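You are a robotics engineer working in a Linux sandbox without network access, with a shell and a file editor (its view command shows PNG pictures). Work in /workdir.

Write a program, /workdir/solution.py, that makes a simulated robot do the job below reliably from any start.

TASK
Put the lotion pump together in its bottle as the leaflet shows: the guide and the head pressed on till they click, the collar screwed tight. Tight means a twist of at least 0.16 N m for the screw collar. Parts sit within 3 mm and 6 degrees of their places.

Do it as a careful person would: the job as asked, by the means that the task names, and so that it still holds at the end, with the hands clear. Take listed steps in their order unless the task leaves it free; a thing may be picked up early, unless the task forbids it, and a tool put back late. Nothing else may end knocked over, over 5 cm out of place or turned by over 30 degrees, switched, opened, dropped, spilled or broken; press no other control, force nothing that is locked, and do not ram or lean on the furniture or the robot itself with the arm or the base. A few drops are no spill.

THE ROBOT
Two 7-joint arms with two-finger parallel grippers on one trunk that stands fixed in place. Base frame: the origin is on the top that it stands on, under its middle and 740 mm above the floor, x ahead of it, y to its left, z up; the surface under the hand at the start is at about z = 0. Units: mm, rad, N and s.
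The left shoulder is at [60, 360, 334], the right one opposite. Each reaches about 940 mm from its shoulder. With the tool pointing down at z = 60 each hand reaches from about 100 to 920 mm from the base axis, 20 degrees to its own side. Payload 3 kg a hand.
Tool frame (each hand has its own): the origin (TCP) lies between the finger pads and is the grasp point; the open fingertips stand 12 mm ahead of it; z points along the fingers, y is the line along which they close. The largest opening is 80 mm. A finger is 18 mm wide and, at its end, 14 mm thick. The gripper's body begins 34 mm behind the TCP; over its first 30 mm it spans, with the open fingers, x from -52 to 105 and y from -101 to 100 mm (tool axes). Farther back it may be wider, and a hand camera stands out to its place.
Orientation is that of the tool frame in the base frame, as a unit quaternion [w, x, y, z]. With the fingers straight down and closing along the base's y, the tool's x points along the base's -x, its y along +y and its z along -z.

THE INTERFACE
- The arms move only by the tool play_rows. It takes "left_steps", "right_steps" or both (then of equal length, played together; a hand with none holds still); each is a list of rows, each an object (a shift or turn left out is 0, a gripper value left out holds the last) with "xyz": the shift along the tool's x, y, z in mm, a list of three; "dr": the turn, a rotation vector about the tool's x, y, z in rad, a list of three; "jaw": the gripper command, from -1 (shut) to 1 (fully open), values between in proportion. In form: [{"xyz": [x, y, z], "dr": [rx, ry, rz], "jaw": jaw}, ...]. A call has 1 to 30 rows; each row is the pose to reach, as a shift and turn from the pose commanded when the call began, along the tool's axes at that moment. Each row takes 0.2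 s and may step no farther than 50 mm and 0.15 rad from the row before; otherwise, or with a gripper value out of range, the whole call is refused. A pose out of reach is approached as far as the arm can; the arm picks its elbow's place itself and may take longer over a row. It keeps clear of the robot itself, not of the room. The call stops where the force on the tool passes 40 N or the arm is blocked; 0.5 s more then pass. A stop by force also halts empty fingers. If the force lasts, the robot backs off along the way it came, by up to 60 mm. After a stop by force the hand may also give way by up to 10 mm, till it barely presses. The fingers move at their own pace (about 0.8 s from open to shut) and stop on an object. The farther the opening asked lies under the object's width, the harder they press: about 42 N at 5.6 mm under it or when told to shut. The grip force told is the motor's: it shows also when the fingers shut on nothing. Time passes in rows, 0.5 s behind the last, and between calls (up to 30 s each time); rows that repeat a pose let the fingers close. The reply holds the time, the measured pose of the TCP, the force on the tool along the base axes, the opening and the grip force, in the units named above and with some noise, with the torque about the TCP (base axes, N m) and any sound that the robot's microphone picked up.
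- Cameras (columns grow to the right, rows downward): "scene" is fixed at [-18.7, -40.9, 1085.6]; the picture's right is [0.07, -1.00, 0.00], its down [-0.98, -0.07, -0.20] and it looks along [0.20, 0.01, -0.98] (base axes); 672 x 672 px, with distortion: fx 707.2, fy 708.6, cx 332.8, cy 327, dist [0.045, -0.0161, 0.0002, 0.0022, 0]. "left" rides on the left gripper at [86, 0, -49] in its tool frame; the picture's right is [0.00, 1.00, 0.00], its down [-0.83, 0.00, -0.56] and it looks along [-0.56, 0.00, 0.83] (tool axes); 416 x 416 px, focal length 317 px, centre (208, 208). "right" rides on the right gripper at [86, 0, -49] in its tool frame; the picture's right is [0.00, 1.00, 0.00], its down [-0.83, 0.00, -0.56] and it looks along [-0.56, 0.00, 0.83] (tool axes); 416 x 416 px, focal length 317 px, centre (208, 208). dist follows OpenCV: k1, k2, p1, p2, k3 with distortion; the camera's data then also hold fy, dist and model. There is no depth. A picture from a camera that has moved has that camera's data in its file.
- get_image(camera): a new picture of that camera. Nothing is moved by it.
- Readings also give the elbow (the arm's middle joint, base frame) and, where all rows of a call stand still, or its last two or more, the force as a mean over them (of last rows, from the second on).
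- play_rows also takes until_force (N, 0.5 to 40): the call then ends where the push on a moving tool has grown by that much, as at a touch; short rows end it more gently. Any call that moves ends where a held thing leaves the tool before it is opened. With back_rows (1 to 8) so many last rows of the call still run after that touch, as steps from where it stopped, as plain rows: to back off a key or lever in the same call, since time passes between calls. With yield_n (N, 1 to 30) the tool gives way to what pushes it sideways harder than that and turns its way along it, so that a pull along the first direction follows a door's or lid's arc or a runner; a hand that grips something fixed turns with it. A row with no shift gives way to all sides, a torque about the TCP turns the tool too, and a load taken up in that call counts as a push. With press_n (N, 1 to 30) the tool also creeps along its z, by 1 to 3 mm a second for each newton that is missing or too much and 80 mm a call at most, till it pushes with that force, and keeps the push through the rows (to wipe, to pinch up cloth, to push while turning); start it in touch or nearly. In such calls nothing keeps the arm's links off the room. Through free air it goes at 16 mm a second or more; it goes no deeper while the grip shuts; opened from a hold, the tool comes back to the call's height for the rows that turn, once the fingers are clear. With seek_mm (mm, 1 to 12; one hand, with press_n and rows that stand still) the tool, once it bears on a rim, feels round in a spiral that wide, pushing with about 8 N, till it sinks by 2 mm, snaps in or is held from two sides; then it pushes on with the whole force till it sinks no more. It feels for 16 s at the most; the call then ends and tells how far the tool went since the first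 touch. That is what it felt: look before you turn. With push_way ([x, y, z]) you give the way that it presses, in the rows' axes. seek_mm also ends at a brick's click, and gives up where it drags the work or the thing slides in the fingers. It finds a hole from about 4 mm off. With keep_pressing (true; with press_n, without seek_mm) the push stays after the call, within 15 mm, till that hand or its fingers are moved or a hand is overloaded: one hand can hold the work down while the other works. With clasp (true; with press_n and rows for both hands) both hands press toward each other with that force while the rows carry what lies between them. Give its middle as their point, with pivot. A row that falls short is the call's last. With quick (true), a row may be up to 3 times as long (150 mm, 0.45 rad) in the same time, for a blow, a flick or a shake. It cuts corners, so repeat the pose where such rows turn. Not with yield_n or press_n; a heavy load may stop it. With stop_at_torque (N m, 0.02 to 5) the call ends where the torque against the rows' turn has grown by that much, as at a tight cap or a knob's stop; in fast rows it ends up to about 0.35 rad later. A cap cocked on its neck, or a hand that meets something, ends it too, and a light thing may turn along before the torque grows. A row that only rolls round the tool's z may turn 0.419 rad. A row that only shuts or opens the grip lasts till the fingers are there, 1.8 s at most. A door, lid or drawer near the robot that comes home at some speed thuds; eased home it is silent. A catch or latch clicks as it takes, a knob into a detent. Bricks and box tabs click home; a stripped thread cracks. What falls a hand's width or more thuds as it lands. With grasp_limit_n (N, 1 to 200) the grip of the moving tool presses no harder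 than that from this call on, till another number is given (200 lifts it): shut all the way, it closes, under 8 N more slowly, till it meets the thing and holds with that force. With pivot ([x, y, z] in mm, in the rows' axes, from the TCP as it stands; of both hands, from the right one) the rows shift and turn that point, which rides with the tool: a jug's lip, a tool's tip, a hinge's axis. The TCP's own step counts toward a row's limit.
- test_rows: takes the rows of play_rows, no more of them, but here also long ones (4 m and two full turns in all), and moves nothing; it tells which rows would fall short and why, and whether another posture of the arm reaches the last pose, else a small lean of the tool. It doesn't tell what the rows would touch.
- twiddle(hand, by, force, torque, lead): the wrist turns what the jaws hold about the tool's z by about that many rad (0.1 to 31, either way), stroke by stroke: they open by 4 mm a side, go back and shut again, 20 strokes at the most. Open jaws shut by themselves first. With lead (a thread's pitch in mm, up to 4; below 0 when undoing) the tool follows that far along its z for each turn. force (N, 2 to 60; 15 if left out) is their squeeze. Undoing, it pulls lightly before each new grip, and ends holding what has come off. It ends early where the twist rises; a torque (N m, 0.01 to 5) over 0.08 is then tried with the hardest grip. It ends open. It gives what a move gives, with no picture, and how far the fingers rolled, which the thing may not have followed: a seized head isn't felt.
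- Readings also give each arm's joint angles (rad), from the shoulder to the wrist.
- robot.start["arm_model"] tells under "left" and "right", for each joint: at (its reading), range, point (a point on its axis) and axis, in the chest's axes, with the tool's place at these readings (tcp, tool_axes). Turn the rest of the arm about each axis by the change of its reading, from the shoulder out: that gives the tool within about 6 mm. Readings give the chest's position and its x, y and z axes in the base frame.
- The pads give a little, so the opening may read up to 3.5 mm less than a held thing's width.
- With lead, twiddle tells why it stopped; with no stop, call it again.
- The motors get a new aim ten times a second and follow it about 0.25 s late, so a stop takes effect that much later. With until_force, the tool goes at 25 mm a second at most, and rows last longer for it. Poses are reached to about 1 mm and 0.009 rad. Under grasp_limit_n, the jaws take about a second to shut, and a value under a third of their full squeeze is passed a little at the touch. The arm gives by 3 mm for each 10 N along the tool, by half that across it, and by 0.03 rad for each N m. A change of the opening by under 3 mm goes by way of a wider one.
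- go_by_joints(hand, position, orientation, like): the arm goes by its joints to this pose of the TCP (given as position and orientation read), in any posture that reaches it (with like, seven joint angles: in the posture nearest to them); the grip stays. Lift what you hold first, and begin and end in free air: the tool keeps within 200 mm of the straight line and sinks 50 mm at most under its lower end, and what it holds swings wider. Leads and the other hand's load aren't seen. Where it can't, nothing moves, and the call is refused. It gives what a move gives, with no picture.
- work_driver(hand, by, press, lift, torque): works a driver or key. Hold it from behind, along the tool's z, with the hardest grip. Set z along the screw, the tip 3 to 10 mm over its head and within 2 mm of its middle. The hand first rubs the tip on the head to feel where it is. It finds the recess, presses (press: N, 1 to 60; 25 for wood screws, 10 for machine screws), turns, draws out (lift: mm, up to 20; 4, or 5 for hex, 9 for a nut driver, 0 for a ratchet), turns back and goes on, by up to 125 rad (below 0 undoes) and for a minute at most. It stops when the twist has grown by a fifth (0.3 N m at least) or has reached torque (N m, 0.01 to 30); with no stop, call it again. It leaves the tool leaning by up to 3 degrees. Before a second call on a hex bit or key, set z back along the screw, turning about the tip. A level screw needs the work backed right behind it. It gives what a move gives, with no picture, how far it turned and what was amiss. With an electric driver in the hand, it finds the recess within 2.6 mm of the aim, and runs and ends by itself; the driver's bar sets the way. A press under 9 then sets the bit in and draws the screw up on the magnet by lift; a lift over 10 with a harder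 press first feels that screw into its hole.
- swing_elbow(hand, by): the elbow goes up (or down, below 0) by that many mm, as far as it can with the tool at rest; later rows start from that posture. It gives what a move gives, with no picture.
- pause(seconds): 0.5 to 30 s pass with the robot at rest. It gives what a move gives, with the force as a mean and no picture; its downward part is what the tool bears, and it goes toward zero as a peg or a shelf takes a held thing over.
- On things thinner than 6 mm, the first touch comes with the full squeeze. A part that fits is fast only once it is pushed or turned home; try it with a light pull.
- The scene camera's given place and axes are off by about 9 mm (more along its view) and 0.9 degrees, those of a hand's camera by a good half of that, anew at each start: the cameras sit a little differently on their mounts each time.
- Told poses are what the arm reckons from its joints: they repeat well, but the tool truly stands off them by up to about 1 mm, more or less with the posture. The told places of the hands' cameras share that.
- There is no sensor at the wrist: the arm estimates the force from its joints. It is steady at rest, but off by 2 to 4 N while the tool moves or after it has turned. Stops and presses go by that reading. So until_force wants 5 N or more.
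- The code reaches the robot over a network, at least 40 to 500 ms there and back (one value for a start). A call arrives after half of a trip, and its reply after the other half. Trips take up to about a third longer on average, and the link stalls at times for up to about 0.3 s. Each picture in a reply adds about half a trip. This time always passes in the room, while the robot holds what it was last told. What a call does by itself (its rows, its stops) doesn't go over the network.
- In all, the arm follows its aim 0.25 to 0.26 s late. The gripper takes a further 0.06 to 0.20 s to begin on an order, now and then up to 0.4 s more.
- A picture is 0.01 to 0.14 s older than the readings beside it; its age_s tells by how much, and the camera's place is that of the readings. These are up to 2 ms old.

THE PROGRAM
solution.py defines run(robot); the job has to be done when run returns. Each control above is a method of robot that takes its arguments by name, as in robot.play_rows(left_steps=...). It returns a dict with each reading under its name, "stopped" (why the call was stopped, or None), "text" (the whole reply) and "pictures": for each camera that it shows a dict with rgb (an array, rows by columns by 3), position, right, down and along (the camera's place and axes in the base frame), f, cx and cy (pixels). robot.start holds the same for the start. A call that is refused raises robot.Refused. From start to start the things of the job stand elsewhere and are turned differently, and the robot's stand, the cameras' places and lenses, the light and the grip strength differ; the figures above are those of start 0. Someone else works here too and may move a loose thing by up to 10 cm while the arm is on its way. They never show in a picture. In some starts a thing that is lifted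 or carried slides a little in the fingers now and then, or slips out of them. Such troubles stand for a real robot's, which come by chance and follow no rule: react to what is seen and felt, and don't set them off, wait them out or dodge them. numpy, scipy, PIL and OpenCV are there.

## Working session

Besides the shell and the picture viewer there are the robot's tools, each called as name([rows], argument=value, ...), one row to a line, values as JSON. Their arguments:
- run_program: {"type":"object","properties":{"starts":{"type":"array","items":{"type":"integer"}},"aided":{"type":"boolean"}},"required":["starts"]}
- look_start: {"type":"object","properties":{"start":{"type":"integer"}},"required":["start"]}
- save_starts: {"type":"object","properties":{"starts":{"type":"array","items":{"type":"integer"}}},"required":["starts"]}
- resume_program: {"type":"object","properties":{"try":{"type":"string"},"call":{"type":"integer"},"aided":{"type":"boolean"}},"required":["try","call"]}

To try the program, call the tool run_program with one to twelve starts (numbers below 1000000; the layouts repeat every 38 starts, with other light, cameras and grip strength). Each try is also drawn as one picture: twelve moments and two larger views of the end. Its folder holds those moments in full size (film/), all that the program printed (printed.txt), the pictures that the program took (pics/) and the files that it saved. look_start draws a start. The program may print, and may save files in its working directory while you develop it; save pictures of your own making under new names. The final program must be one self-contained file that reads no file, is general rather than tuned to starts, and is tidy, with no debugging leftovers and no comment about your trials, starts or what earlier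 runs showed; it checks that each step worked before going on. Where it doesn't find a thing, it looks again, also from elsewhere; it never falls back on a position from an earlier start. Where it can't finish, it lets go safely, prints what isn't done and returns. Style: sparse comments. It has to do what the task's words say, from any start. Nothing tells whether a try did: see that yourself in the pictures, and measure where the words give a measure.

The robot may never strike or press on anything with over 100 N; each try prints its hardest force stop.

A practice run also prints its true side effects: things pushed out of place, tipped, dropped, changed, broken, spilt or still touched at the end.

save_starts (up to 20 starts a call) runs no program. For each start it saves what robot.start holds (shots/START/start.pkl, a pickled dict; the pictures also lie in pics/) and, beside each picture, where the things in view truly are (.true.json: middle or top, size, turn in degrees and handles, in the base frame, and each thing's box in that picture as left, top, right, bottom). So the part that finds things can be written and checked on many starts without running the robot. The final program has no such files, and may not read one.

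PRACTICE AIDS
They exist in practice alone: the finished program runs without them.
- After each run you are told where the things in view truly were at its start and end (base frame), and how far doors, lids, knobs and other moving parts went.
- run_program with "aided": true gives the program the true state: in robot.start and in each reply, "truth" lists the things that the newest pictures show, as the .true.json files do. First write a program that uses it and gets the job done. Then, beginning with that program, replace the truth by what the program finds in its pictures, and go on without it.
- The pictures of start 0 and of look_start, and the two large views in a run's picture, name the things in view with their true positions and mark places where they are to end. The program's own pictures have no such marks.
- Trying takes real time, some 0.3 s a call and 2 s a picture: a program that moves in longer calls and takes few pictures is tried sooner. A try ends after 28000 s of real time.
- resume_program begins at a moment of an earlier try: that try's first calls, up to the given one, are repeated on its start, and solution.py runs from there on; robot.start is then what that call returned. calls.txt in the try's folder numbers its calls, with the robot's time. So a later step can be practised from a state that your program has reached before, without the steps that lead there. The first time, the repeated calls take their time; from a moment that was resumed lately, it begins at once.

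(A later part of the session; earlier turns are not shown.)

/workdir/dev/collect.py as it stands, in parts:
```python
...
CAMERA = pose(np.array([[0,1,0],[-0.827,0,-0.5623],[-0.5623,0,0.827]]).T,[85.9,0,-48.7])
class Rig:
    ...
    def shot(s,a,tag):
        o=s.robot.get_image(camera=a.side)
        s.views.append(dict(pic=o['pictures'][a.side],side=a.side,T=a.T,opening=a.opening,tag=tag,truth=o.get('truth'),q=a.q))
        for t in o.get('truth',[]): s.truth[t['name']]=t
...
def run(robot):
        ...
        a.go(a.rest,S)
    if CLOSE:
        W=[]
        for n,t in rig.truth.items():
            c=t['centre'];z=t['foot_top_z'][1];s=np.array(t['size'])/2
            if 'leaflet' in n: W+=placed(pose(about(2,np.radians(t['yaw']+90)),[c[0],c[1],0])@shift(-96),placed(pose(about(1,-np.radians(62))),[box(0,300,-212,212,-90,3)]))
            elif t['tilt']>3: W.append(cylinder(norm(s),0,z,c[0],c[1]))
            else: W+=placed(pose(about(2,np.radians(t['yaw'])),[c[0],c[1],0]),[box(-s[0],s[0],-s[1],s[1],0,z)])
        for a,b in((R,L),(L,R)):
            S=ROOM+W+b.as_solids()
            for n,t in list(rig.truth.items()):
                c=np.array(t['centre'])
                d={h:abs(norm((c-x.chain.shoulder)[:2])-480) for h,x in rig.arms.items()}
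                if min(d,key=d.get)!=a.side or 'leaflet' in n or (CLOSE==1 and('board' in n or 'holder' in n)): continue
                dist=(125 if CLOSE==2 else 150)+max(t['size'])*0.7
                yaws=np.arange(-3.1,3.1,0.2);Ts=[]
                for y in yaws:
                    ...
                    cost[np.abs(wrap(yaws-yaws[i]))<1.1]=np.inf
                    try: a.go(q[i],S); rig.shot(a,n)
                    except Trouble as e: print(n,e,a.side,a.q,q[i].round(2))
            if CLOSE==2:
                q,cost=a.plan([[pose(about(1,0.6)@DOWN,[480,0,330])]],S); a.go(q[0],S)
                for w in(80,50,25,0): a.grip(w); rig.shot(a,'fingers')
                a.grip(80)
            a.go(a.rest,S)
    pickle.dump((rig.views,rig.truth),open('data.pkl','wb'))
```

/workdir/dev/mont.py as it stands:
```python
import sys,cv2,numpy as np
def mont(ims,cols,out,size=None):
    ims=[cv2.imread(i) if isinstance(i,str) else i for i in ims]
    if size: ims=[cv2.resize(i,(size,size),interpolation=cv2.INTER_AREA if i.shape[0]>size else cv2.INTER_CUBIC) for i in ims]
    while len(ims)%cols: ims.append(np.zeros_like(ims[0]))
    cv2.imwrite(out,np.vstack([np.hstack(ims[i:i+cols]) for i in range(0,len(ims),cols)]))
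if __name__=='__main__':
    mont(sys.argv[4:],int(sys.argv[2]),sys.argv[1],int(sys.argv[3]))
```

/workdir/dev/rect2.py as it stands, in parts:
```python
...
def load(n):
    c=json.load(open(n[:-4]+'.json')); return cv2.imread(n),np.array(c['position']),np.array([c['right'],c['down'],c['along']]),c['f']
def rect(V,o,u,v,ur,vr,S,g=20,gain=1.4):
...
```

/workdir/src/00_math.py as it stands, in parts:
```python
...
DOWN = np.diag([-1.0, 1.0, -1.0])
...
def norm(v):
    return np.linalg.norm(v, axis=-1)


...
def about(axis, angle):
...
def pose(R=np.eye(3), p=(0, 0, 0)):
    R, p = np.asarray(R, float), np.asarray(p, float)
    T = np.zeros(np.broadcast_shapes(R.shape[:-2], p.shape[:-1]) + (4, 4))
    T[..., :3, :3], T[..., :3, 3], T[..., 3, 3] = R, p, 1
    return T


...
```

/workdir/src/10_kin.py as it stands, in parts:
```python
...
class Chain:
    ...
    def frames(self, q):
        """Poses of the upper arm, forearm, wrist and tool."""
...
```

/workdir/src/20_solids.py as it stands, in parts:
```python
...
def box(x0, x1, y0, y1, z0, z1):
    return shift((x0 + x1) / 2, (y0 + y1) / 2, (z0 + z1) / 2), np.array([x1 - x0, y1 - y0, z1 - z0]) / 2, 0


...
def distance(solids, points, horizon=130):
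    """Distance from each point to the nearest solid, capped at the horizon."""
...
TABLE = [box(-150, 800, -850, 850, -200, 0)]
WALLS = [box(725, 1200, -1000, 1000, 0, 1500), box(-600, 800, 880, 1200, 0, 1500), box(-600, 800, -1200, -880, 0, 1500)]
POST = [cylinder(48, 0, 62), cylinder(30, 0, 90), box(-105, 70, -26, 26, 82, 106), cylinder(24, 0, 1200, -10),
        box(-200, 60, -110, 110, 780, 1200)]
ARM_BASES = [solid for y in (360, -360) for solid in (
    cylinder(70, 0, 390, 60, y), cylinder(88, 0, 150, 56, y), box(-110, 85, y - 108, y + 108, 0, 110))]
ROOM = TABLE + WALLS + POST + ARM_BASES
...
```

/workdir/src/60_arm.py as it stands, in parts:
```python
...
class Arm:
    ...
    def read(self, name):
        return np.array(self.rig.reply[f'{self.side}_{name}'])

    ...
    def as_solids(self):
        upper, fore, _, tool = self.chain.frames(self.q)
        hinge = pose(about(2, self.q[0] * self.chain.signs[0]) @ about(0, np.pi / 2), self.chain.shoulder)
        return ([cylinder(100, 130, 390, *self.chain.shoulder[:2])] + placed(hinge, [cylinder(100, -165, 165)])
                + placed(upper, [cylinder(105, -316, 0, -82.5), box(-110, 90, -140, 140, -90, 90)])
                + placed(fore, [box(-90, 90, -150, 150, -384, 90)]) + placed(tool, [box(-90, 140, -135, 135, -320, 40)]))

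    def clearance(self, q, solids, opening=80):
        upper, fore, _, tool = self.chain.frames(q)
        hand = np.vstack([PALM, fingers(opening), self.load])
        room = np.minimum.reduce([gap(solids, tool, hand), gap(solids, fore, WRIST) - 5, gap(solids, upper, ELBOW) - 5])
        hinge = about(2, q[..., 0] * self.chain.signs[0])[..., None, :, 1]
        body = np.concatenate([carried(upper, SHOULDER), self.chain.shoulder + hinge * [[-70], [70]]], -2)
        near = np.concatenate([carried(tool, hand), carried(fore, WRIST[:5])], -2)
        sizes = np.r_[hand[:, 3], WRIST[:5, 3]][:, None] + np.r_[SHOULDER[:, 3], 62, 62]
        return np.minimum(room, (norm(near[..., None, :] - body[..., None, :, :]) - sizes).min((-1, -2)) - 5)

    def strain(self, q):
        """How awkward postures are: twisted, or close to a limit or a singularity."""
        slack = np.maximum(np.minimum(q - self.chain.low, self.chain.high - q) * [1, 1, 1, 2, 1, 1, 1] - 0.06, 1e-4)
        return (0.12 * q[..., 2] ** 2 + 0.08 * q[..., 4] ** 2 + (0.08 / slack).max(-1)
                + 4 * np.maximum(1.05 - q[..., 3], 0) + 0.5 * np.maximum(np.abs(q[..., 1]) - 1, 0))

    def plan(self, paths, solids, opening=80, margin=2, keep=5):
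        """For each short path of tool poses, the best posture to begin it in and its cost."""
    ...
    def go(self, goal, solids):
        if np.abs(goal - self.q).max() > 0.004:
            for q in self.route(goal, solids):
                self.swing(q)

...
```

```bash
cd /workdir; python3 - <<'E'
for f in 'src/00_math.py src/10_kin.py src/20_solids.py src/60_arm.py dev/collect.py'.split(): exec(open(f).read())
class Rb: start=pickle.load(open('shots/0/start.pkl','rb'))
rig=Rig(Rb); L,R=rig.arms.values()
for q in ([-1.951,-0.824,-0.063,1.297,-1.157,0.155,0.234],[-1.175,-0.518,-0.009,1.21,-0.853,0.351,-0.005],[-1.021,-0.497,-0.014,1.278,-0.768,0.377,-0.122]):
    print([f[:3,3].round() for f in L.chain.frames(np.array(q))])
rig.reply['left_joint angles']=L.rest
q=np.array([1.42,-0.42,-1.56,2.89,-1.,0.58,0.31]);print([f[:3,3].round() for f in R.chain.frames(q)],R.clearance(q,[]),R.clearance(q,ARM_BASES),R.clearance(q,POST))
E
python3 dev/mont.py view/a.jpg 3 420 $(ls runs/009_start9/film/* | tail -3)
```

```text
[array([120., 195., 609.]), array([ 62., 280., 988.]), array([ 62., 280., 988.]), array([  67.,  370., 1194.])]
[array([ 26., 282., 649.]), array([ 94., 451., 998.]), array([ 94., 451., 998.]), array([ 153.,  575., 1175.])]
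[array([ 18., 294., 651.]), array([124., 477., 982.]), array([124., 477., 982.]), array([ 206.,  609., 1144.])]
[array([ 122., -499.,  623.]), array([ 317., -382.,  303.]), array([ 317., -382.,  303.]), array([ 361., -329.,   89.])] 13.181841013031132 13.181841013031132 13.181841013031132
```

View /workdir/view/a.jpg

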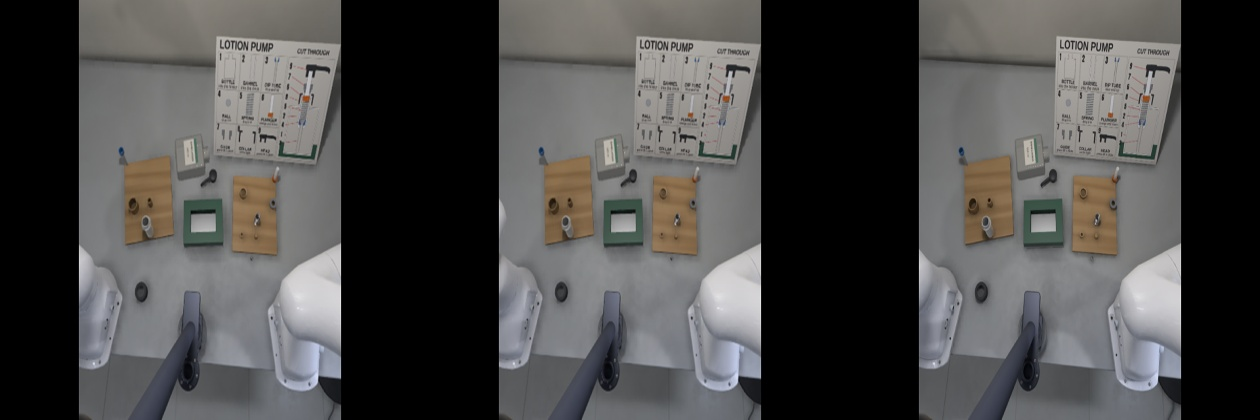

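```bash
cd /workdir; python3 - <<'E'
s=open('src/20_solids.py').read()
s=s.replace("box(-600, 800, -1200, -880, 0, 1500)]","box(-600, 800, -1200, -880, 0, 1500),\n         box(-600, 800, -1000, 1000, 900, 1500)]")
open('src/20_solids.py','w').write(s)
s=open('src/60_arm.py').read()
s=s.replace("- sizes).min((-1, -2)) - 5)","- sizes).min((-1, -2)) - 15)")
s=s.replace("+ 0.5 * np.maximum(np.abs(q[..., 1]) - 1, 0))","+ 0.5 * np.maximum(np.abs(q[..., 1]) - 1, 0)\n                + 6 * np.maximum(np.abs(q[..., 0] + q[..., 2]) - 2.8, 0))")
open('src/60_arm.py','w').write(s)
s=open('dev/collect.py').read()
a=s.index("        for a,b in((R,L),(L,R)):"); b=s.index("    pickle.dump((rig.views")
s=s[:a]+'''        jobs=[]
        def cands(a,b,t):
            c=np.array(t['centre']);S=ROOM+W+b.as_solids()
            yaw,lean,ex=np.array(list(itertools.product(np.arange(-3.1,3.1,0.31),(-0.25,0.05,0.35,0.85,1.1),(0,70,150)))).T
            Rr=about(2,yaw)@about(1,lean)@DOWN; dist=140+0.6*max(t['size'])+ex
            ray=-Rr@CAMERA[:3,2]; eye=c+ray*dist[:,None]
            q,cost=a.plan(pose(Rr,eye-Rr@CAMERA[:3,3])[:,None],S,margin=15)
            others=[w for w in W if norm(w[0][:2,3]-c[:2])>2]+POST
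            sight=distance(others,c+ray[:,None]*np.linspace(20,140,13)[:,None]).min(-1)
            return q,cost+ex/150+np.clip((14-sight)/10,0,2),ray
        for n,t in list(rig.truth.items()):
            if any(k in n for k in('leaflet','board','holder')): continue
            jobs.append((n,'left' if cands(L,R,t)[1].min()<cands(R,L,t)[1].min() else 'right'))
        for a,b in((R,L),(L,R)):
            S=ROOM+W+b.as_solids()
            for n,h in jobs:
                if h!=a.side: continue
                prev=None
                for k in range(2):
                    q,cost,ray=cands(a,b,rig.truth[n])
                    if prev is not None: cost[ray@prev>0.87]=np.inf
                    i=np.argmin(cost);prev=ray[i]
                    if not np.isfinite(cost[i]): print('no view',n,k); break
                    try: a.go(q[i],S); rig.shot(a,n)
                    except Trouble as e: print(n,str(e)[:30],a.side,a.q,q[i].round(2))
            a.go(a.rest,S)
'''+s[b:]
open('dev/collect.py','w').write(s)
E
(cat src/00_math.py src/10_kin.py src/20_solids.py src/60_arm.py dev/collect.py; echo CLOSE=1) > solution.py
```

```text
(no output)
```

run_program(starts=[13,14,15,16,20,23,26,27,30,31,33,36], aided=true)

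```text
start 13: the program ran to its end; ended at 157 s after 94 calls; force stops 0; side effects: none; picture: runs/010_start13/film.png
truly, at the start (base frame, mm): bottle holder middle [330.0, -31.0, 19.0], turned 143.0 degrees; oblong lotion bottle middle [131.0, 208.0, 27.0], turned 78.0 degrees; pump barrel middle [344.0, 325.0, 43.0], turned -178.0 degrees; dip tube middle [132.0, 23.0, 38.0], turned 63.0 degrees; pump spring middle [155.0, -239.0, 20.0], turned -72.0 degrees; pump plunger middle [105.0, 74.0, 31.0], turned 24.0 degrees; stem guide middle [362.0, -340.0, 9.0], turned -48.0 degrees; screw collar middle [383.0, 150.0, 20.0], turned -153.0 degrees; pump head middle [138.0, -135.0, 12.0], turned 97.0 degrees; lotion pump leaflet middle [551.0, -304.0, 133.0], turned -90.0 degrees; large pump parts board middle [321.0, 181.0, 20.0], turned -88.0 degrees
truly, at the end (base frame, mm): bottle holder middle [330.0, -31.0, 19.0], turned 143.0 degrees; oblong lotion bottle middle [131.0, 208.0, 27.0], turned 78.0 degrees; pump barrel middle [344.0, 325.0, 43.0], turned -178.0 degrees; dip tube middle [132.0, 23.0, 38.0], turned 63.0 degrees; pump spring middle [155.0, -239.0, 20.0], turned -72.0 degrees; pump plunger middle [105.0, 74.0, 31.0], turned 24.0 degrees; stem guide middle [362.0, -340.0, 9.0], turned -48.0 degrees; screw collar middle [383.0, 150.0, 20.0], turned -153.0 degrees; pump head middle [138.0, -135.0, 12.0], turned 97.0 degrees

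start 14: the program ran to its end; ended at 142 s after 98 calls; force stops 0; side effects: none; picture: runs/010_start14/film.png
truly, at the start (base frame, mm): bottle holder middle [221.0, -28.0, 19.0], turned -40.0 degrees; oblong lotion bottle middle [377.0, 373.0, 67.0], turned -35.0 degrees; pump barrel middle [108.0, 216.0, 43.0], turned -28.0 degrees; dip tube middle [245.0, 323.0, 7.0], turned -6.0 degrees; steel valve ball middle [349.0, -21.0, 6.0], turned 118.0 degrees; pump spring middle [254.0, -264.0, 29.0], turned -144.0 degrees; pump plunger middle [149.0, -176.0, 8.0], turned 94.0 degrees; stem guide middle [344.0, -359.0, 9.0], turned 30.0 degrees; screw collar middle [216.0, 216.0, 20.0], turned 100.0 degrees; pump head middle [299.0, -160.0, 21.0], turned -14.0 degrees; lotion pump leaflet middle [531.0, -289.0, 133.0], turned -95.0 degrees; large pump parts board middle [315.0, 178.0, 20.0], turned -92.0 degrees; small pump parts board middle [294.0, -223.0, 11.0], turned -87.0 degrees
truly, at the end (base frame, mm): bottle holder middle [221.0, -28.0, 19.0], turned -40.0 degrees; oblong lotion bottle middle [377.0, 373.0, 67.0], turned -35.0 degrees; pump barrel middle [108.0, 216.0, 43.0], turned -28.0 degrees; dip tube middle [245.0, 323.0, 7.0], turned -6.0 degrees; steel valve ball middle [349.0, -21.0, 6.0], turned 118.0 degrees; pump spring middle [254.0, -264.0, 29.0], turned -144.0 degrees; pump plunger middle [149.0, -176.0, 8.0], turned 94.0 degrees; stem guide middle [344.0, -359.0, 9.0], turned 30.0 degrees; screw collar middle [216.0, 216.0, 20.0], turned 100.0 degrees; pump head middle [299.0, -160.0, 21.0], turned -14.0 degrees

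start 15: the program ran to its end; ended at 128 s after 98 calls; force stops 0; side effects: none; picture: runs/010_start15/film.png
truly, at the start (base frame, mm): bottle holder middle [320.0, 27.0, 19.0], turned -94.0 degrees; oblong lotion bottle middle [347.0, 341.0, 76.0], turned -37.0 degrees; pump barrel middle [501.0, 266.0, 43.0], turned -73.0 degrees; dip tube middle [459.0, 163.0, 38.0], turned -92.0 degrees; steel valve ball middle [171.0, -54.0, 6.0], turned 60.0 degrees; pump spring middle [81.0, 11.0, 20.0], turned 130.0 degrees; pump plunger middle [221.0, -174.0, 40.0], turned 132.0 degrees; stem guide middle [246.0, -231.0, 18.0], turned 50.0 degrees; screw collar middle [46.0, -101.0, 11.0], turned -110.0 degrees; pump head middle [475.0, 43.0, 12.0], turned 107.0 degrees; lotion pump leaflet middle [568.0, -239.0, 133.0], turned -91.0 degrees; large pump parts board middle [303.0, 256.0, 20.0], turned -92.0 degrees; small pump parts board middle [308.0, -186.0, 11.0], turned -87.0 degrees
truly, at the end (base frame, mm): bottle holder middle [320.0, 27.0, 19.0], turned -94.0 degrees; oblong lotion bottle middle [347.0, 341.0, 76.0], turned -37.0 degrees; pump barrel middle [501.0, 266.0, 43.0], turned -73.0 degrees; dip tube middle [459.0, 163.0, 38.0], turned -92.0 degrees; steel valve ball middle [171.0, -54.0, 6.0], turned 60.0 degrees; pump spring middle [81.0, 11.0, 20.0], turned 130.0 degrees; pump plunger middle [221.0, -174.0, 40.0], turned 132.0 degrees; stem guide middle [246.0, -231.0, 18.0], turned 50.0 degrees; screw collar middle [46.0, -101.0, 11.0], turned -110.0 degrees; pump head middle [475.0, 43.0, 12.0], turned 107.0 degrees

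start 16: the program ran to its end; ended at 168 s after 95 calls; force stops 0; side effects: none; picture: runs/010_start16/film.png
truly, at the start (base frame, mm): bottle holder middle [263.0, 0.0, 19.0], turned -89.0 degrees; oblong lotion bottle middle [498.0, 49.0, 67.0], turned 116.0 degrees; pump barrel middle [368.0, 223.0, 52.0], turned -56.0 degrees; dip tube middle [410.0, -26.0, 38.0], turned 13.0 degrees; steel valve ball middle [371.0, -211.0, 15.0], turned 92.0 degrees; pump spring middle [353.0, -90.0, 9.0], turned -178.0 degrees; screw collar middle [316.0, 340.0, 11.0], turned 14.0 degrees; pump head middle [375.0, -303.0, 12.0], turned 157.0 degrees; lotion pump leaflet middle [554.0, -298.0, 133.0], turned -94.0 degrees; large pump parts board middle [305.0, 190.0, 20.0], turned -90.0 degrees
truly, at the end (base frame, mm): bottle holder middle [263.0, 0.0, 19.0], turned -89.0 degrees; oblong lotion bottle middle [498.0, 49.0, 67.0], turned 116.0 degrees; pump barrel middle [368.0, 223.0, 52.0], turned -56.0 degrees; dip tube middle [410.0, -26.0, 38.0], turned 13.0 degrees; steel valve ball middle [371.0, -211.0, 15.0], turned 92.0 degrees; pump spring middle [353.0, -90.0, 9.0], turned -178.0 degrees; pump plunger middle [162.0, 16.0, 31.0], turned -81.0 degrees; stem guide middle [157.0, -175.0, 9.0], turned -23.0 degrees; screw collar middle [316.0, 340.0, 11.0], turned 14.0 degrees; pump head middle [375.0, -303.0, 12.0], turned 157.0 degrees

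start 20: the program ran to its end; ended at 158 s after 110 calls; force stops 0; side effects: none; picture: runs/010_start20/film.png
truly, at the start (base frame, mm): bottle holder middle [260.0, 30.0, 19.0], turned -90.0 degrees; oblong lotion bottle middle [410.0, 133.0, 74.0], turned -21.0 degrees; pump barrel middle [302.0, 149.0, 52.0], turned -115.0 degrees; dip tube middle [300.0, 233.0, 47.0], turned -54.0 degrees; steel valve ball middle [264.0, -95.0, 15.0], turned 160.0 degrees; pump spring middle [386.0, -22.0, 20.0], turned 139.0 degrees; pump plunger middle [126.0, 177.0, 31.0], turned 117.0 degrees; stem guide middle [171.0, -136.0, 13.0], turned 108.0 degrees; screw collar middle [6.0, 107.0, 11.0], turned -79.0 degrees; pump head middle [532.0, 176.0, 12.0], turned -145.0 degrees; lotion pump leaflet middle [556.0, -240.0, 133.0], turned -89.0 degrees; large pump parts board middle [285.0, 223.0, 20.0], turned -92.0 degrees
truly, at the end (base frame, mm): bottle holder middle [260.0, 30.0, 19.0], turned -90.0 degrees; oblong lotion bottle middle [410.0, 133.0, 74.0], turned -21.0 degrees; pump barrel middle [302.0, 149.0, 52.0], turned -115.0 degrees; dip tube middle [300.0, 233.0, 47.0], turned -54.0 degrees; steel valve ball middle [264.0, -95.0, 15.0], turned 160.0 degrees; pump spring middle [386.0, -22.0, 20.0], turned 139.0 degrees; pump plunger middle [126.0, 177.0, 31.0], turned 117.0 degrees; stem guide middle [171.0, -136.0, 13.0], turned 108.0 degrees; screw collar middle [6.0, 107.0, 11.0], turned -79.0 degrees; pump head middle [532.0, 176.0, 12.0], turned -145.0 degrees

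start 23: the program ran to its end; ended at 139 s after 102 calls; force stops 0; side effects: none; picture: runs/010_start23/film.png
truly, at the start (base frame, mm): bottle holder middle [224.0, -48.0, 19.0], turned 6.0 degrees; oblong lotion bottle middle [446.0, 203.0, 72.0], turned -144.0 degrees; pump barrel middle [327.0, 12.0, 16.0], turned -165.0 degrees; dip tube middle [316.0, 424.0, 38.0], turned 65.0 degrees; steel valve ball middle [282.0, -195.0, 15.0], turned 25.0 degrees; pump spring middle [310.0, -150.0, 29.0], turned -31.0 degrees; pump plunger middle [416.0, -68.0, 31.0], turned -66.0 degrees; stem guide middle [109.0, -182.0, 9.0], turned 61.0 degrees; screw collar middle [568.0, 150.0, 11.0], turned -87.0 degrees; pump head middle [598.0, 67.0, 12.0], turned 17.0 degrees; lotion pump leaflet middle [565.0, -290.0, 133.0], turned -95.0 degrees; large pump parts board middle [296.0, 167.0, 20.0], turned -87.0 degrees
truly, at the end (base frame, mm): bottle holder middle [224.0, -48.0, 19.0], turned 6.0 degrees; oblong lotion bottle middle [446.0, 203.0, 72.0], turned -144.0 degrees; pump barrel middle [327.0, 12.0, 16.0], turned -165.0 degrees; dip tube middle [316.0, 424.0, 38.0], turned 65.0 degrees; steel valve ball middle [282.0, -195.0, 15.0], turned 25.0 degrees; pump spring middle [310.0, -150.0, 29.0], turned -31.0 degrees; pump plunger middle [416.0, -68.0, 31.0], turned -66.0 degrees; stem guide middle [109.0, -182.0, 9.0], turned 61.0 degrees; screw collar middle [568.0, 150.0, 11.0], turned -87.0 degrees; pump head middle [598.0, 67.0, 12.0], turned 17.0 degrees

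start 26: the program ran to its end; ended at 133 s after 94 calls; force stops 0; side effects: none; picture: runs/010_start26/film.png
truly, at the start (base frame, mm): bottle holder middle [154.0, 33.0, 19.0], turned -84.0 degrees; oblong lotion bottle middle [181.0, 189.0, 76.0], turned 169.0 degrees; pump barrel middle [590.0, 205.0, 43.0], turned -17.0 degrees; dip tube middle [571.0, 96.0, 38.0], turned -34.0 degrees; steel valve ball middle [431.0, 36.0, 6.0], turned 121.0 degrees; pump spring middle [396.0, -49.0, 20.0], turned 72.0 degrees; pump plunger middle [480.0, 205.0, 31.0], turned 142.0 degrees; stem guide middle [143.0, -117.0, 13.0], turned 89.0 degrees; screw collar middle [306.0, 150.0, 18.0], turned -94.0 degrees; pump head middle [275.0, 15.0, 12.0], turned 53.0 degrees; lotion pump leaflet middle [550.0, -252.0, 133.0], turned -88.0 degrees; large pump parts board middle [285.0, 254.0, 20.0], turned -95.0 degrees
truly, at the end (base frame, mm): bottle holder middle [154.0, 33.0, 19.0], turned -84.0 degrees; oblong lotion bottle middle [181.0, 189.0, 76.0], turned 169.0 degrees; pump barrel middle [590.0, 205.0, 43.0], turned -17.0 degrees; dip tube middle [571.0, 96.0, 38.0], turned -34.0 degrees; steel valve ball middle [431.0, 36.0, 6.0], turned 121.0 degrees; pump spring middle [396.0, -49.0, 20.0], turned 72.0 degrees; pump plunger middle [480.0, 205.0, 31.0], turned 142.0 degrees; stem guide middle [143.0, -117.0, 13.0], turned 89.0 degrees; screw collar middle [306.0, 150.0, 18.0], turned -94.0 degrees; pump head middle [275.0, 15.0, 12.0], turned 53.0 degrees

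start 27: the program ran to its end; ended at 179 s after 109 calls; force stops 0; side effects: none; picture: runs/010_start27/film.png
truly, at the start (base frame, mm): bottle holder middle [179.0, 31.0, 19.0], turned -22.0 degrees; oblong lotion bottle middle [244.0, 443.0, 27.0], turned 162.0 degrees; pump barrel middle [285.0, 174.0, 52.0], turned -151.0 degrees; dip tube middle [30.0, 206.0, 38.0], turned 154.0 degrees; pump spring middle [227.0, -168.0, 29.0], turned -18.0 degrees; pump plunger middle [286.0, -285.0, 31.0], turned -21.0 degrees; stem guide middle [287.0, -194.0, 18.0], turned -9.0 degrees; screw collar middle [450.0, 209.0, 11.0], turned -161.0 degrees; pump head middle [63.0, -218.0, 12.0], turned -63.0 degrees; lotion pump leaflet middle [478.0, -238.0, 133.0], turned -88.0 degrees; small pump parts board middle [245.0, -170.0, 11.0], turned -90.0 degrees; large pump parts board middle [257.0, 250.0, 20.0], turned -89.0 degrees
truly, at the end (base frame, mm): bottle holder middle [179.0, 31.0, 19.0], turned -22.0 degrees; oblong lotion bottle middle [244.0, 443.0, 27.0], turned 162.0 degrees; pump barrel middle [285.0, 174.0, 52.0], turned -151.0 degrees; dip tube middle [30.0, 206.0, 38.0], turned 154.0 degrees; steel valve ball middle [380.0, 4.0, 6.0], turned -12.0 degrees; pump spring middle [227.0, -168.0, 29.0], turned -18.0 degrees; pump plunger middle [286.0, -285.0, 31.0], turned -21.0 degrees; stem guide middle [287.0, -194.0, 18.0], turned -9.0 degrees; screw collar middle [450.0, 209.0, 11.0], turned -161.0 degrees; pump head middle [63.0, -218.0, 12.0], turned -63.0 degrees
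pump head it found no way there; nothing right [ 1.635 -1.187  0.124  2.735  0.67   1.365  0.37 ] [ 2.15  0.12  0.25  2.66 -0.36  1.45 -0.11]

start 30: the program ran to its end; ended at 139 s after 93 calls; force stops 0; side effects: none; picture: runs/010_start30/film.png
truly, at the start (base frame, mm): bottle holder middle [315.0, 58.0, 19.0], turned -90.0 degrees; oblong lotion bottle middle [238.0, 460.0, 27.0], turned -153.0 degrees; pump barrel middle [258.0, 182.0, 43.0], turned -159.0 degrees; dip tube middle [354.0, 225.0, 12.0], turned 138.0 degrees; steel valve ball middle [316.0, -260.0, 6.0], turned -28.0 degrees; pump spring middle [142.0, 67.0, 20.0], turned 55.0 degrees; pump plunger middle [222.0, 76.0, 31.0], turned -143.0 degrees; stem guide middle [105.0, -176.0, 9.0], turned 27.0 degrees; screw collar middle [551.0, 329.0, 16.0], turned -54.0 degrees; pump head middle [224.0, -144.0, 21.0], turned 121.0 degrees; lotion pump leaflet middle [541.0, -171.0, 133.0], turned -83.0 degrees; large pump parts board middle [395.0, 344.0, 20.0], turned -128.0 degrees
truly, at the end (base frame, mm): bottle holder middle [315.0, 58.0, 19.0], turned -90.0 degrees; oblong lotion bottle middle [238.0, 460.0, 27.0], turned -153.0 degrees; pump barrel middle [258.0, 182.0, 43.0], turned -159.0 degrees; dip tube middle [354.0, 225.0, 12.0], turned 138.0 degrees; steel valve ball middle [316.0, -260.0, 6.0], turned -28.0 degrees; pump spring middle [142.0, 67.0, 20.0], turned 55.0 degrees; pump plunger middle [222.0, 76.0, 31.0], turned -143.0 degrees; stem guide middle [105.0, -176.0, 9.0], turned 27.0 degrees; screw collar middle [551.0, 329.0, 16.0], turned -54.0 degrees; pump head middle [224.0, -144.0, 21.0], turned 121.0 degrees
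no right (140, 140, 440)

start 31: the program ran to its end; ended at 131 s after 97 calls; force stops 0; side effects: none; picture: runs/010_start31/film.png
truly, at the start (base frame, mm): bottle holder middle [191.0, 85.0, 19.0], turned 70.0 degrees; oblong lotion bottle middle [505.0, 348.0, 27.0], turned -47.0 degrees; pump barrel middle [340.0, 471.0, 43.0], turned 110.0 degrees; dip tube middle [392.0, 164.0, 38.0], turned -82.0 degrees; pump spring middle [397.0, -64.0, 29.0], turned -115.0 degrees; pump plunger middle [153.0, -79.0, 8.0], turned -95.0 degrees; stem guide middle [501.0, 155.0, 9.0], turned -44.0 degrees; screw collar middle [212.0, 326.0, 20.0], turned 140.0 degrees; pump head middle [291.0, -251.0, 12.0], turned -4.0 degrees; lotion pump leaflet middle [562.0, -171.0, 133.0], turned -92.0 degrees; large pump parts board middle [305.0, 290.0, 20.0], turned -90.0 degrees
truly, at the end (base frame, mm): bottle holder middle [191.0, 85.0, 19.0], turned 70.0 degrees; oblong lotion bottle middle [505.0, 348.0, 27.0], turned -47.0 degrees; pump barrel middle [340.0, 471.0, 43.0], turned 110.0 degrees; dip tube middle [392.0, 164.0, 38.0], turned -82.0 degrees; steel valve ball middle [366.0, 23.0, 6.0], turned 179.0 degrees; pump spring middle [397.0, -64.0, 29.0], turned -115.0 degrees; pump plunger middle [153.0, -79.0, 8.0], turned -95.0 degrees; stem guide middle [501.0, 155.0, 9.0], turned -44.0 degrees; screw collar middle [212.0, 326.0, 20.0], turned 140.0 degrees; pump head middle [291.0, -251.0, 12.0], turned -4.0 degrees

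start 33: the program ran to its end; ended at 143 s after 96 calls; force stops 0; side effects: none; picture: runs/010_start33/film.png
truly, at the start (base frame, mm): bottle holder middle [293.0, -115.0, 19.0], turned 145.0 degrees; oblong lotion bottle middle [470.0, -8.0, 71.0], turned -48.0 degrees; pump barrel middle [388.0, 136.0, 52.0], turned 13.0 degrees; dip tube middle [400.0, 205.0, 38.0], turned 68.0 degrees; steel valve ball middle [366.0, -437.0, 6.0], turned 148.0 degrees; pump spring middle [268.0, -306.0, 29.0], turned -63.0 degrees; pump plunger middle [32.0, -125.0, 31.0], turned -7.0 degrees; stem guide middle [411.0, -308.0, 9.0], turned 11.0 degrees; screw collar middle [186.0, 87.0, 18.0], turned -121.0 degrees; pump head middle [312.0, -502.0, 12.0], turned -176.0 degrees; lotion pump leaflet middle [573.0, -371.0, 133.0], turned -101.0 degrees; small pump parts board middle [295.0, -320.0, 11.0], turned -90.0 degrees; large pump parts board middle [305.0, 90.0, 20.0], turned -90.0 degrees
truly, at the end (base frame, mm): bottle holder middle [293.0, -115.0, 19.0], turned 145.0 degrees; oblong lotion bottle middle [470.0, -8.0, 71.0], turned -48.0 degrees; pump barrel middle [388.0, 136.0, 52.0], turned 13.0 degrees; dip tube middle [400.0, 205.0, 38.0], turned 68.0 degrees; steel valve ball middle [366.0, -437.0, 6.0], turned 148.0 degrees; pump spring middle [268.0, -306.0, 29.0], turned -63.0 degrees; pump plunger middle [32.0, -125.0, 31.0], turned -7.0 degrees; stem guide middle [411.0, -308.0, 9.0], turned 11.0 degrees; screw collar middle [186.0, 87.0, 18.0], turned -121.0 degrees; pump head middle [312.0, -502.0, 12.0], turned -176.0 degrees
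pump plunger it found no way there; nothing right [ 0.815 -0.649  0.054  2.595  0.651  1.072  0.302] [ 1.73  0.31  0.57  2.38 -0.53  1.61 -0.11]

start 36: the program ran to its end; ended at 123 s after 93 calls; force stops 0; side effects: none; picture: runs/010_start36/film.png
truly, at the start (base frame, mm): bottle holder middle [260.0, -120.0, 19.0], turned -90.0 degrees; oblong lotion bottle middle [304.0, 252.0, 67.0], turned -139.0 degrees; pump barrel middle [489.0, 99.0, 16.0], turned 95.0 degrees; dip tube middle [245.0, 143.0, 47.0], turned -52.0 degrees; steel valve ball middle [464.0, -28.0, 6.0], turned 62.0 degrees; pump spring middle [164.0, -416.0, 9.0], turned 106.0 degrees; pump plunger middle [475.0, 25.0, 31.0], turned -144.0 degrees; stem guide middle [406.0, -417.0, 9.0], turned -19.0 degrees; screw collar middle [333.0, 7.0, 20.0], turned -120.0 degrees; pump head middle [75.0, -189.0, 12.0], turned -104.0 degrees; lotion pump leaflet middle [559.0, -400.0, 133.0], turned -84.0 degrees; small pump parts board middle [287.0, -333.0, 11.0], turned -92.0 degrees
truly, at the end (base frame, mm): bottle holder middle [260.0, -120.0, 19.0], turned -90.0 degrees; oblong lotion bottle middle [304.0, 252.0, 67.0], turned -139.0 degrees; pump barrel middle [489.0, 99.0, 16.0], turned 95.0 degrees; dip tube middle [245.0, 143.0, 47.0], turned -52.0 degrees; steel valve ball middle [464.0, -28.0, 6.0], turned 62.0 degrees; pump spring middle [164.0, -416.0, 9.0], turned 106.0 degrees; pump plunger middle [475.0, 25.0, 31.0], turned -144.0 degrees; stem guide middle [406.0, -417.0, 9.0], turned -19.0 degrees; screw collar middle [333.0, 7.0, 20.0], turned -120.0 degrees; pump head middle [75.0, -189.0, 12.0], turned -104.0 degrees
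```

```bash
cd /workdir; mkdir -p data; for d in runs/009_* runs/010_*; do cp $d/data.pkl data/${d##*start}.pkl; done; cp runs/007_start0/data.pkl data/100.pkl; cp runs/007_start3/data.pkl data/103.pkl; cat > dev/crops.py <<'E'
import pickle,cv2,numpy as np,sys
sys.path.insert(0,'dev')
from mont import mont
ims=[]
for s,k in [(2,'guide'),(6,'guide'),(10,'guide'),(20,'guide'),(26,'guide'),(13,'head'),(13,'bottle'),(27,'bottle'),(33,'bottle'),(14,'tube'),(30,'tube'),(14,'plunger'),(23,'barrel'),(36,'spring'),(15,'spring'),(26,'collar'),(11,'spring'),(15,'barrel'),(31,'bottle'),(23,'head')]:
  V,T=pickle.load(open(f'data/{s}.pkl','rb'))
  for v in V:
    if k not in v['tag']: continue
    p=v['pic'];R=np.array([p['right'],p['down'],p['along']])
    t=T[v['tag']];c=R@(t['centre']-p['position']);u=c[:2]/c[2]*317+208;h=int(max(t['size'])*.65*317/c[2])+10
    ims.append((255*(cv2.getRectSubPix(p['rgb'][...,::-1].copy(),(2*h,2*h),tuple(u))/255.)**.8).astype('u1'))
mont(ims,8,'view/a.jpg',230)
E
python3 dev/crops.py
```

```text
(no output)
```

View /workdir/view/a.jpg

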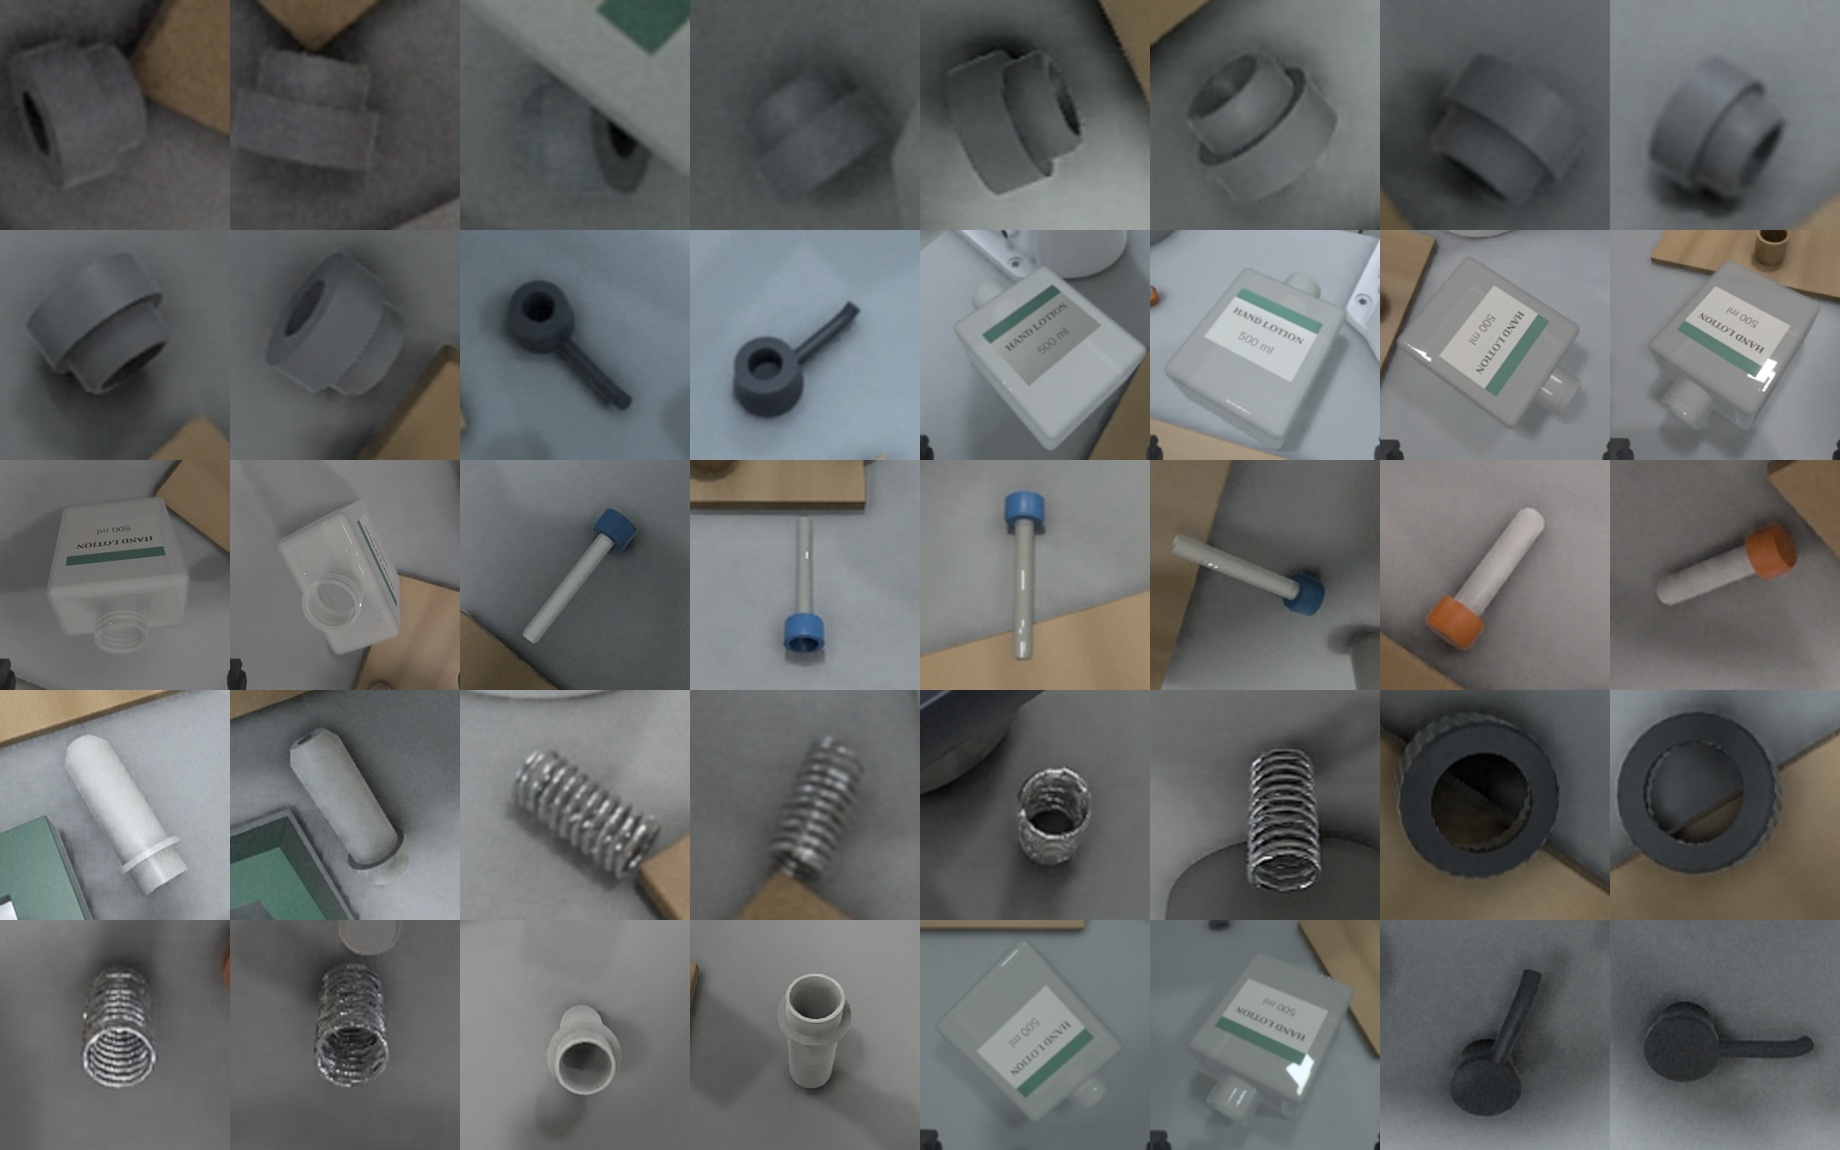

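```bash
cd /workdir; cat > dev/m1.py <<'E'
import sys; sys.path.insert(0,'dev')
exec(open('src/00_math.py').read())
import pickle
from rect2 import rect
np.set_printoptions(suppress=True,precision=2)
def ld(v):
    p=v['pic'];return p['rgb'][...,::-1],np.array(p['position']),np.array([p['right'],p['down'],p['along']]),p['f']
V,T=pickle.load(open('data/100.pkl','rb'))
for v in V:
    if v['tag']=='fingers': print(v['T'][:3,3],v['pic']['position'],v['T'][:3,:3].T@(v['pic']['position']-v['T'][:3,3]))
def best(V,c): return min(V,key=lambda v:norm((v['pic']['position']-c)[:2])+(0 if v['tag']=='survey' else 999))
V,T=pickle.load(open('data/31.pkl','rb'));o=[]
for n,z in(('large pump parts board',9),('small pump parts board',9),('bottle holder',38),('oblong lotion bottle',54)):
    t=T[n];R=about(2,np.radians(t['yaw']));c=np.array([*t['centre'][:2],z]);v=best(V,c) if z<50 else [v for v in V if v['tag']==n][0];print(n,R.T@(v['pic']['position']-c),t['size'])
    o.append(rect(ld(v),c,R[:,0],R[:,1],(-120,120),(-120,120),2))
V,T=pickle.load(open('data/5.pkl','rb'))
t=T['lotion pump leaflet'];R=about(2,np.radians(t['yaw']+90));c=np.array([*t['centre'][:2],0])-R[:,0]*96.5;R=R@about(1,-np.radians(62))
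l=[rect(ld(V[i]),c,-R[:,1],R[:,0],(-240,240),(-10,310),2) for i in (2,10)]
cv2.imwrite('view/a.jpg',np.vstack([np.hstack(o),np.hstack(l)]))
E
python3 dev/m1.py
```

```text
[480.2  -0.2 330.4] [437.2  -0.7 419. ] [ 85.57  -0.37 -48.75]
[480.2  -0.2 330.3] [437.2  -0.7 418.9] [ 85.57  -0.37 -48.75]
[480.2  -0.2 330.3] [437.2  -0.7 418.9] [ 85.57  -0.37 -48.75]
[480.2  -0.2 330.3] [437.2  -0.7 418.9] [ 85.57  -0.37 -48.75]
[480.    0.2 329.9] [437.3   0.  418.4] [ 85.27  -0.48 -48.84]
[480.    0.2 329.9] [437.3   0.  418.4] [ 85.27  -0.48 -48.84]
[480.    0.2 329.9] [437.3   0.  418.4] [ 85.27  -0.48 -48.84]
[480.    0.2 329.9] [437.3   0.  418.4] [ 85.27  -0.48 -48.84]
large pump parts board [ 19.3  14.7 440.9] [190.0, 220.0, 39.0]
small pump parts board [-71.7 -10.2 421. ] [170.0, 200.0, 22.0]
bottle holder [-20.18 -16.5  381.8 ] [150.0, 110.0, 38.0]
oblong lotion bottle [-37.5 -38.6 187.7] [95.0, 54.0, 134.0]
```

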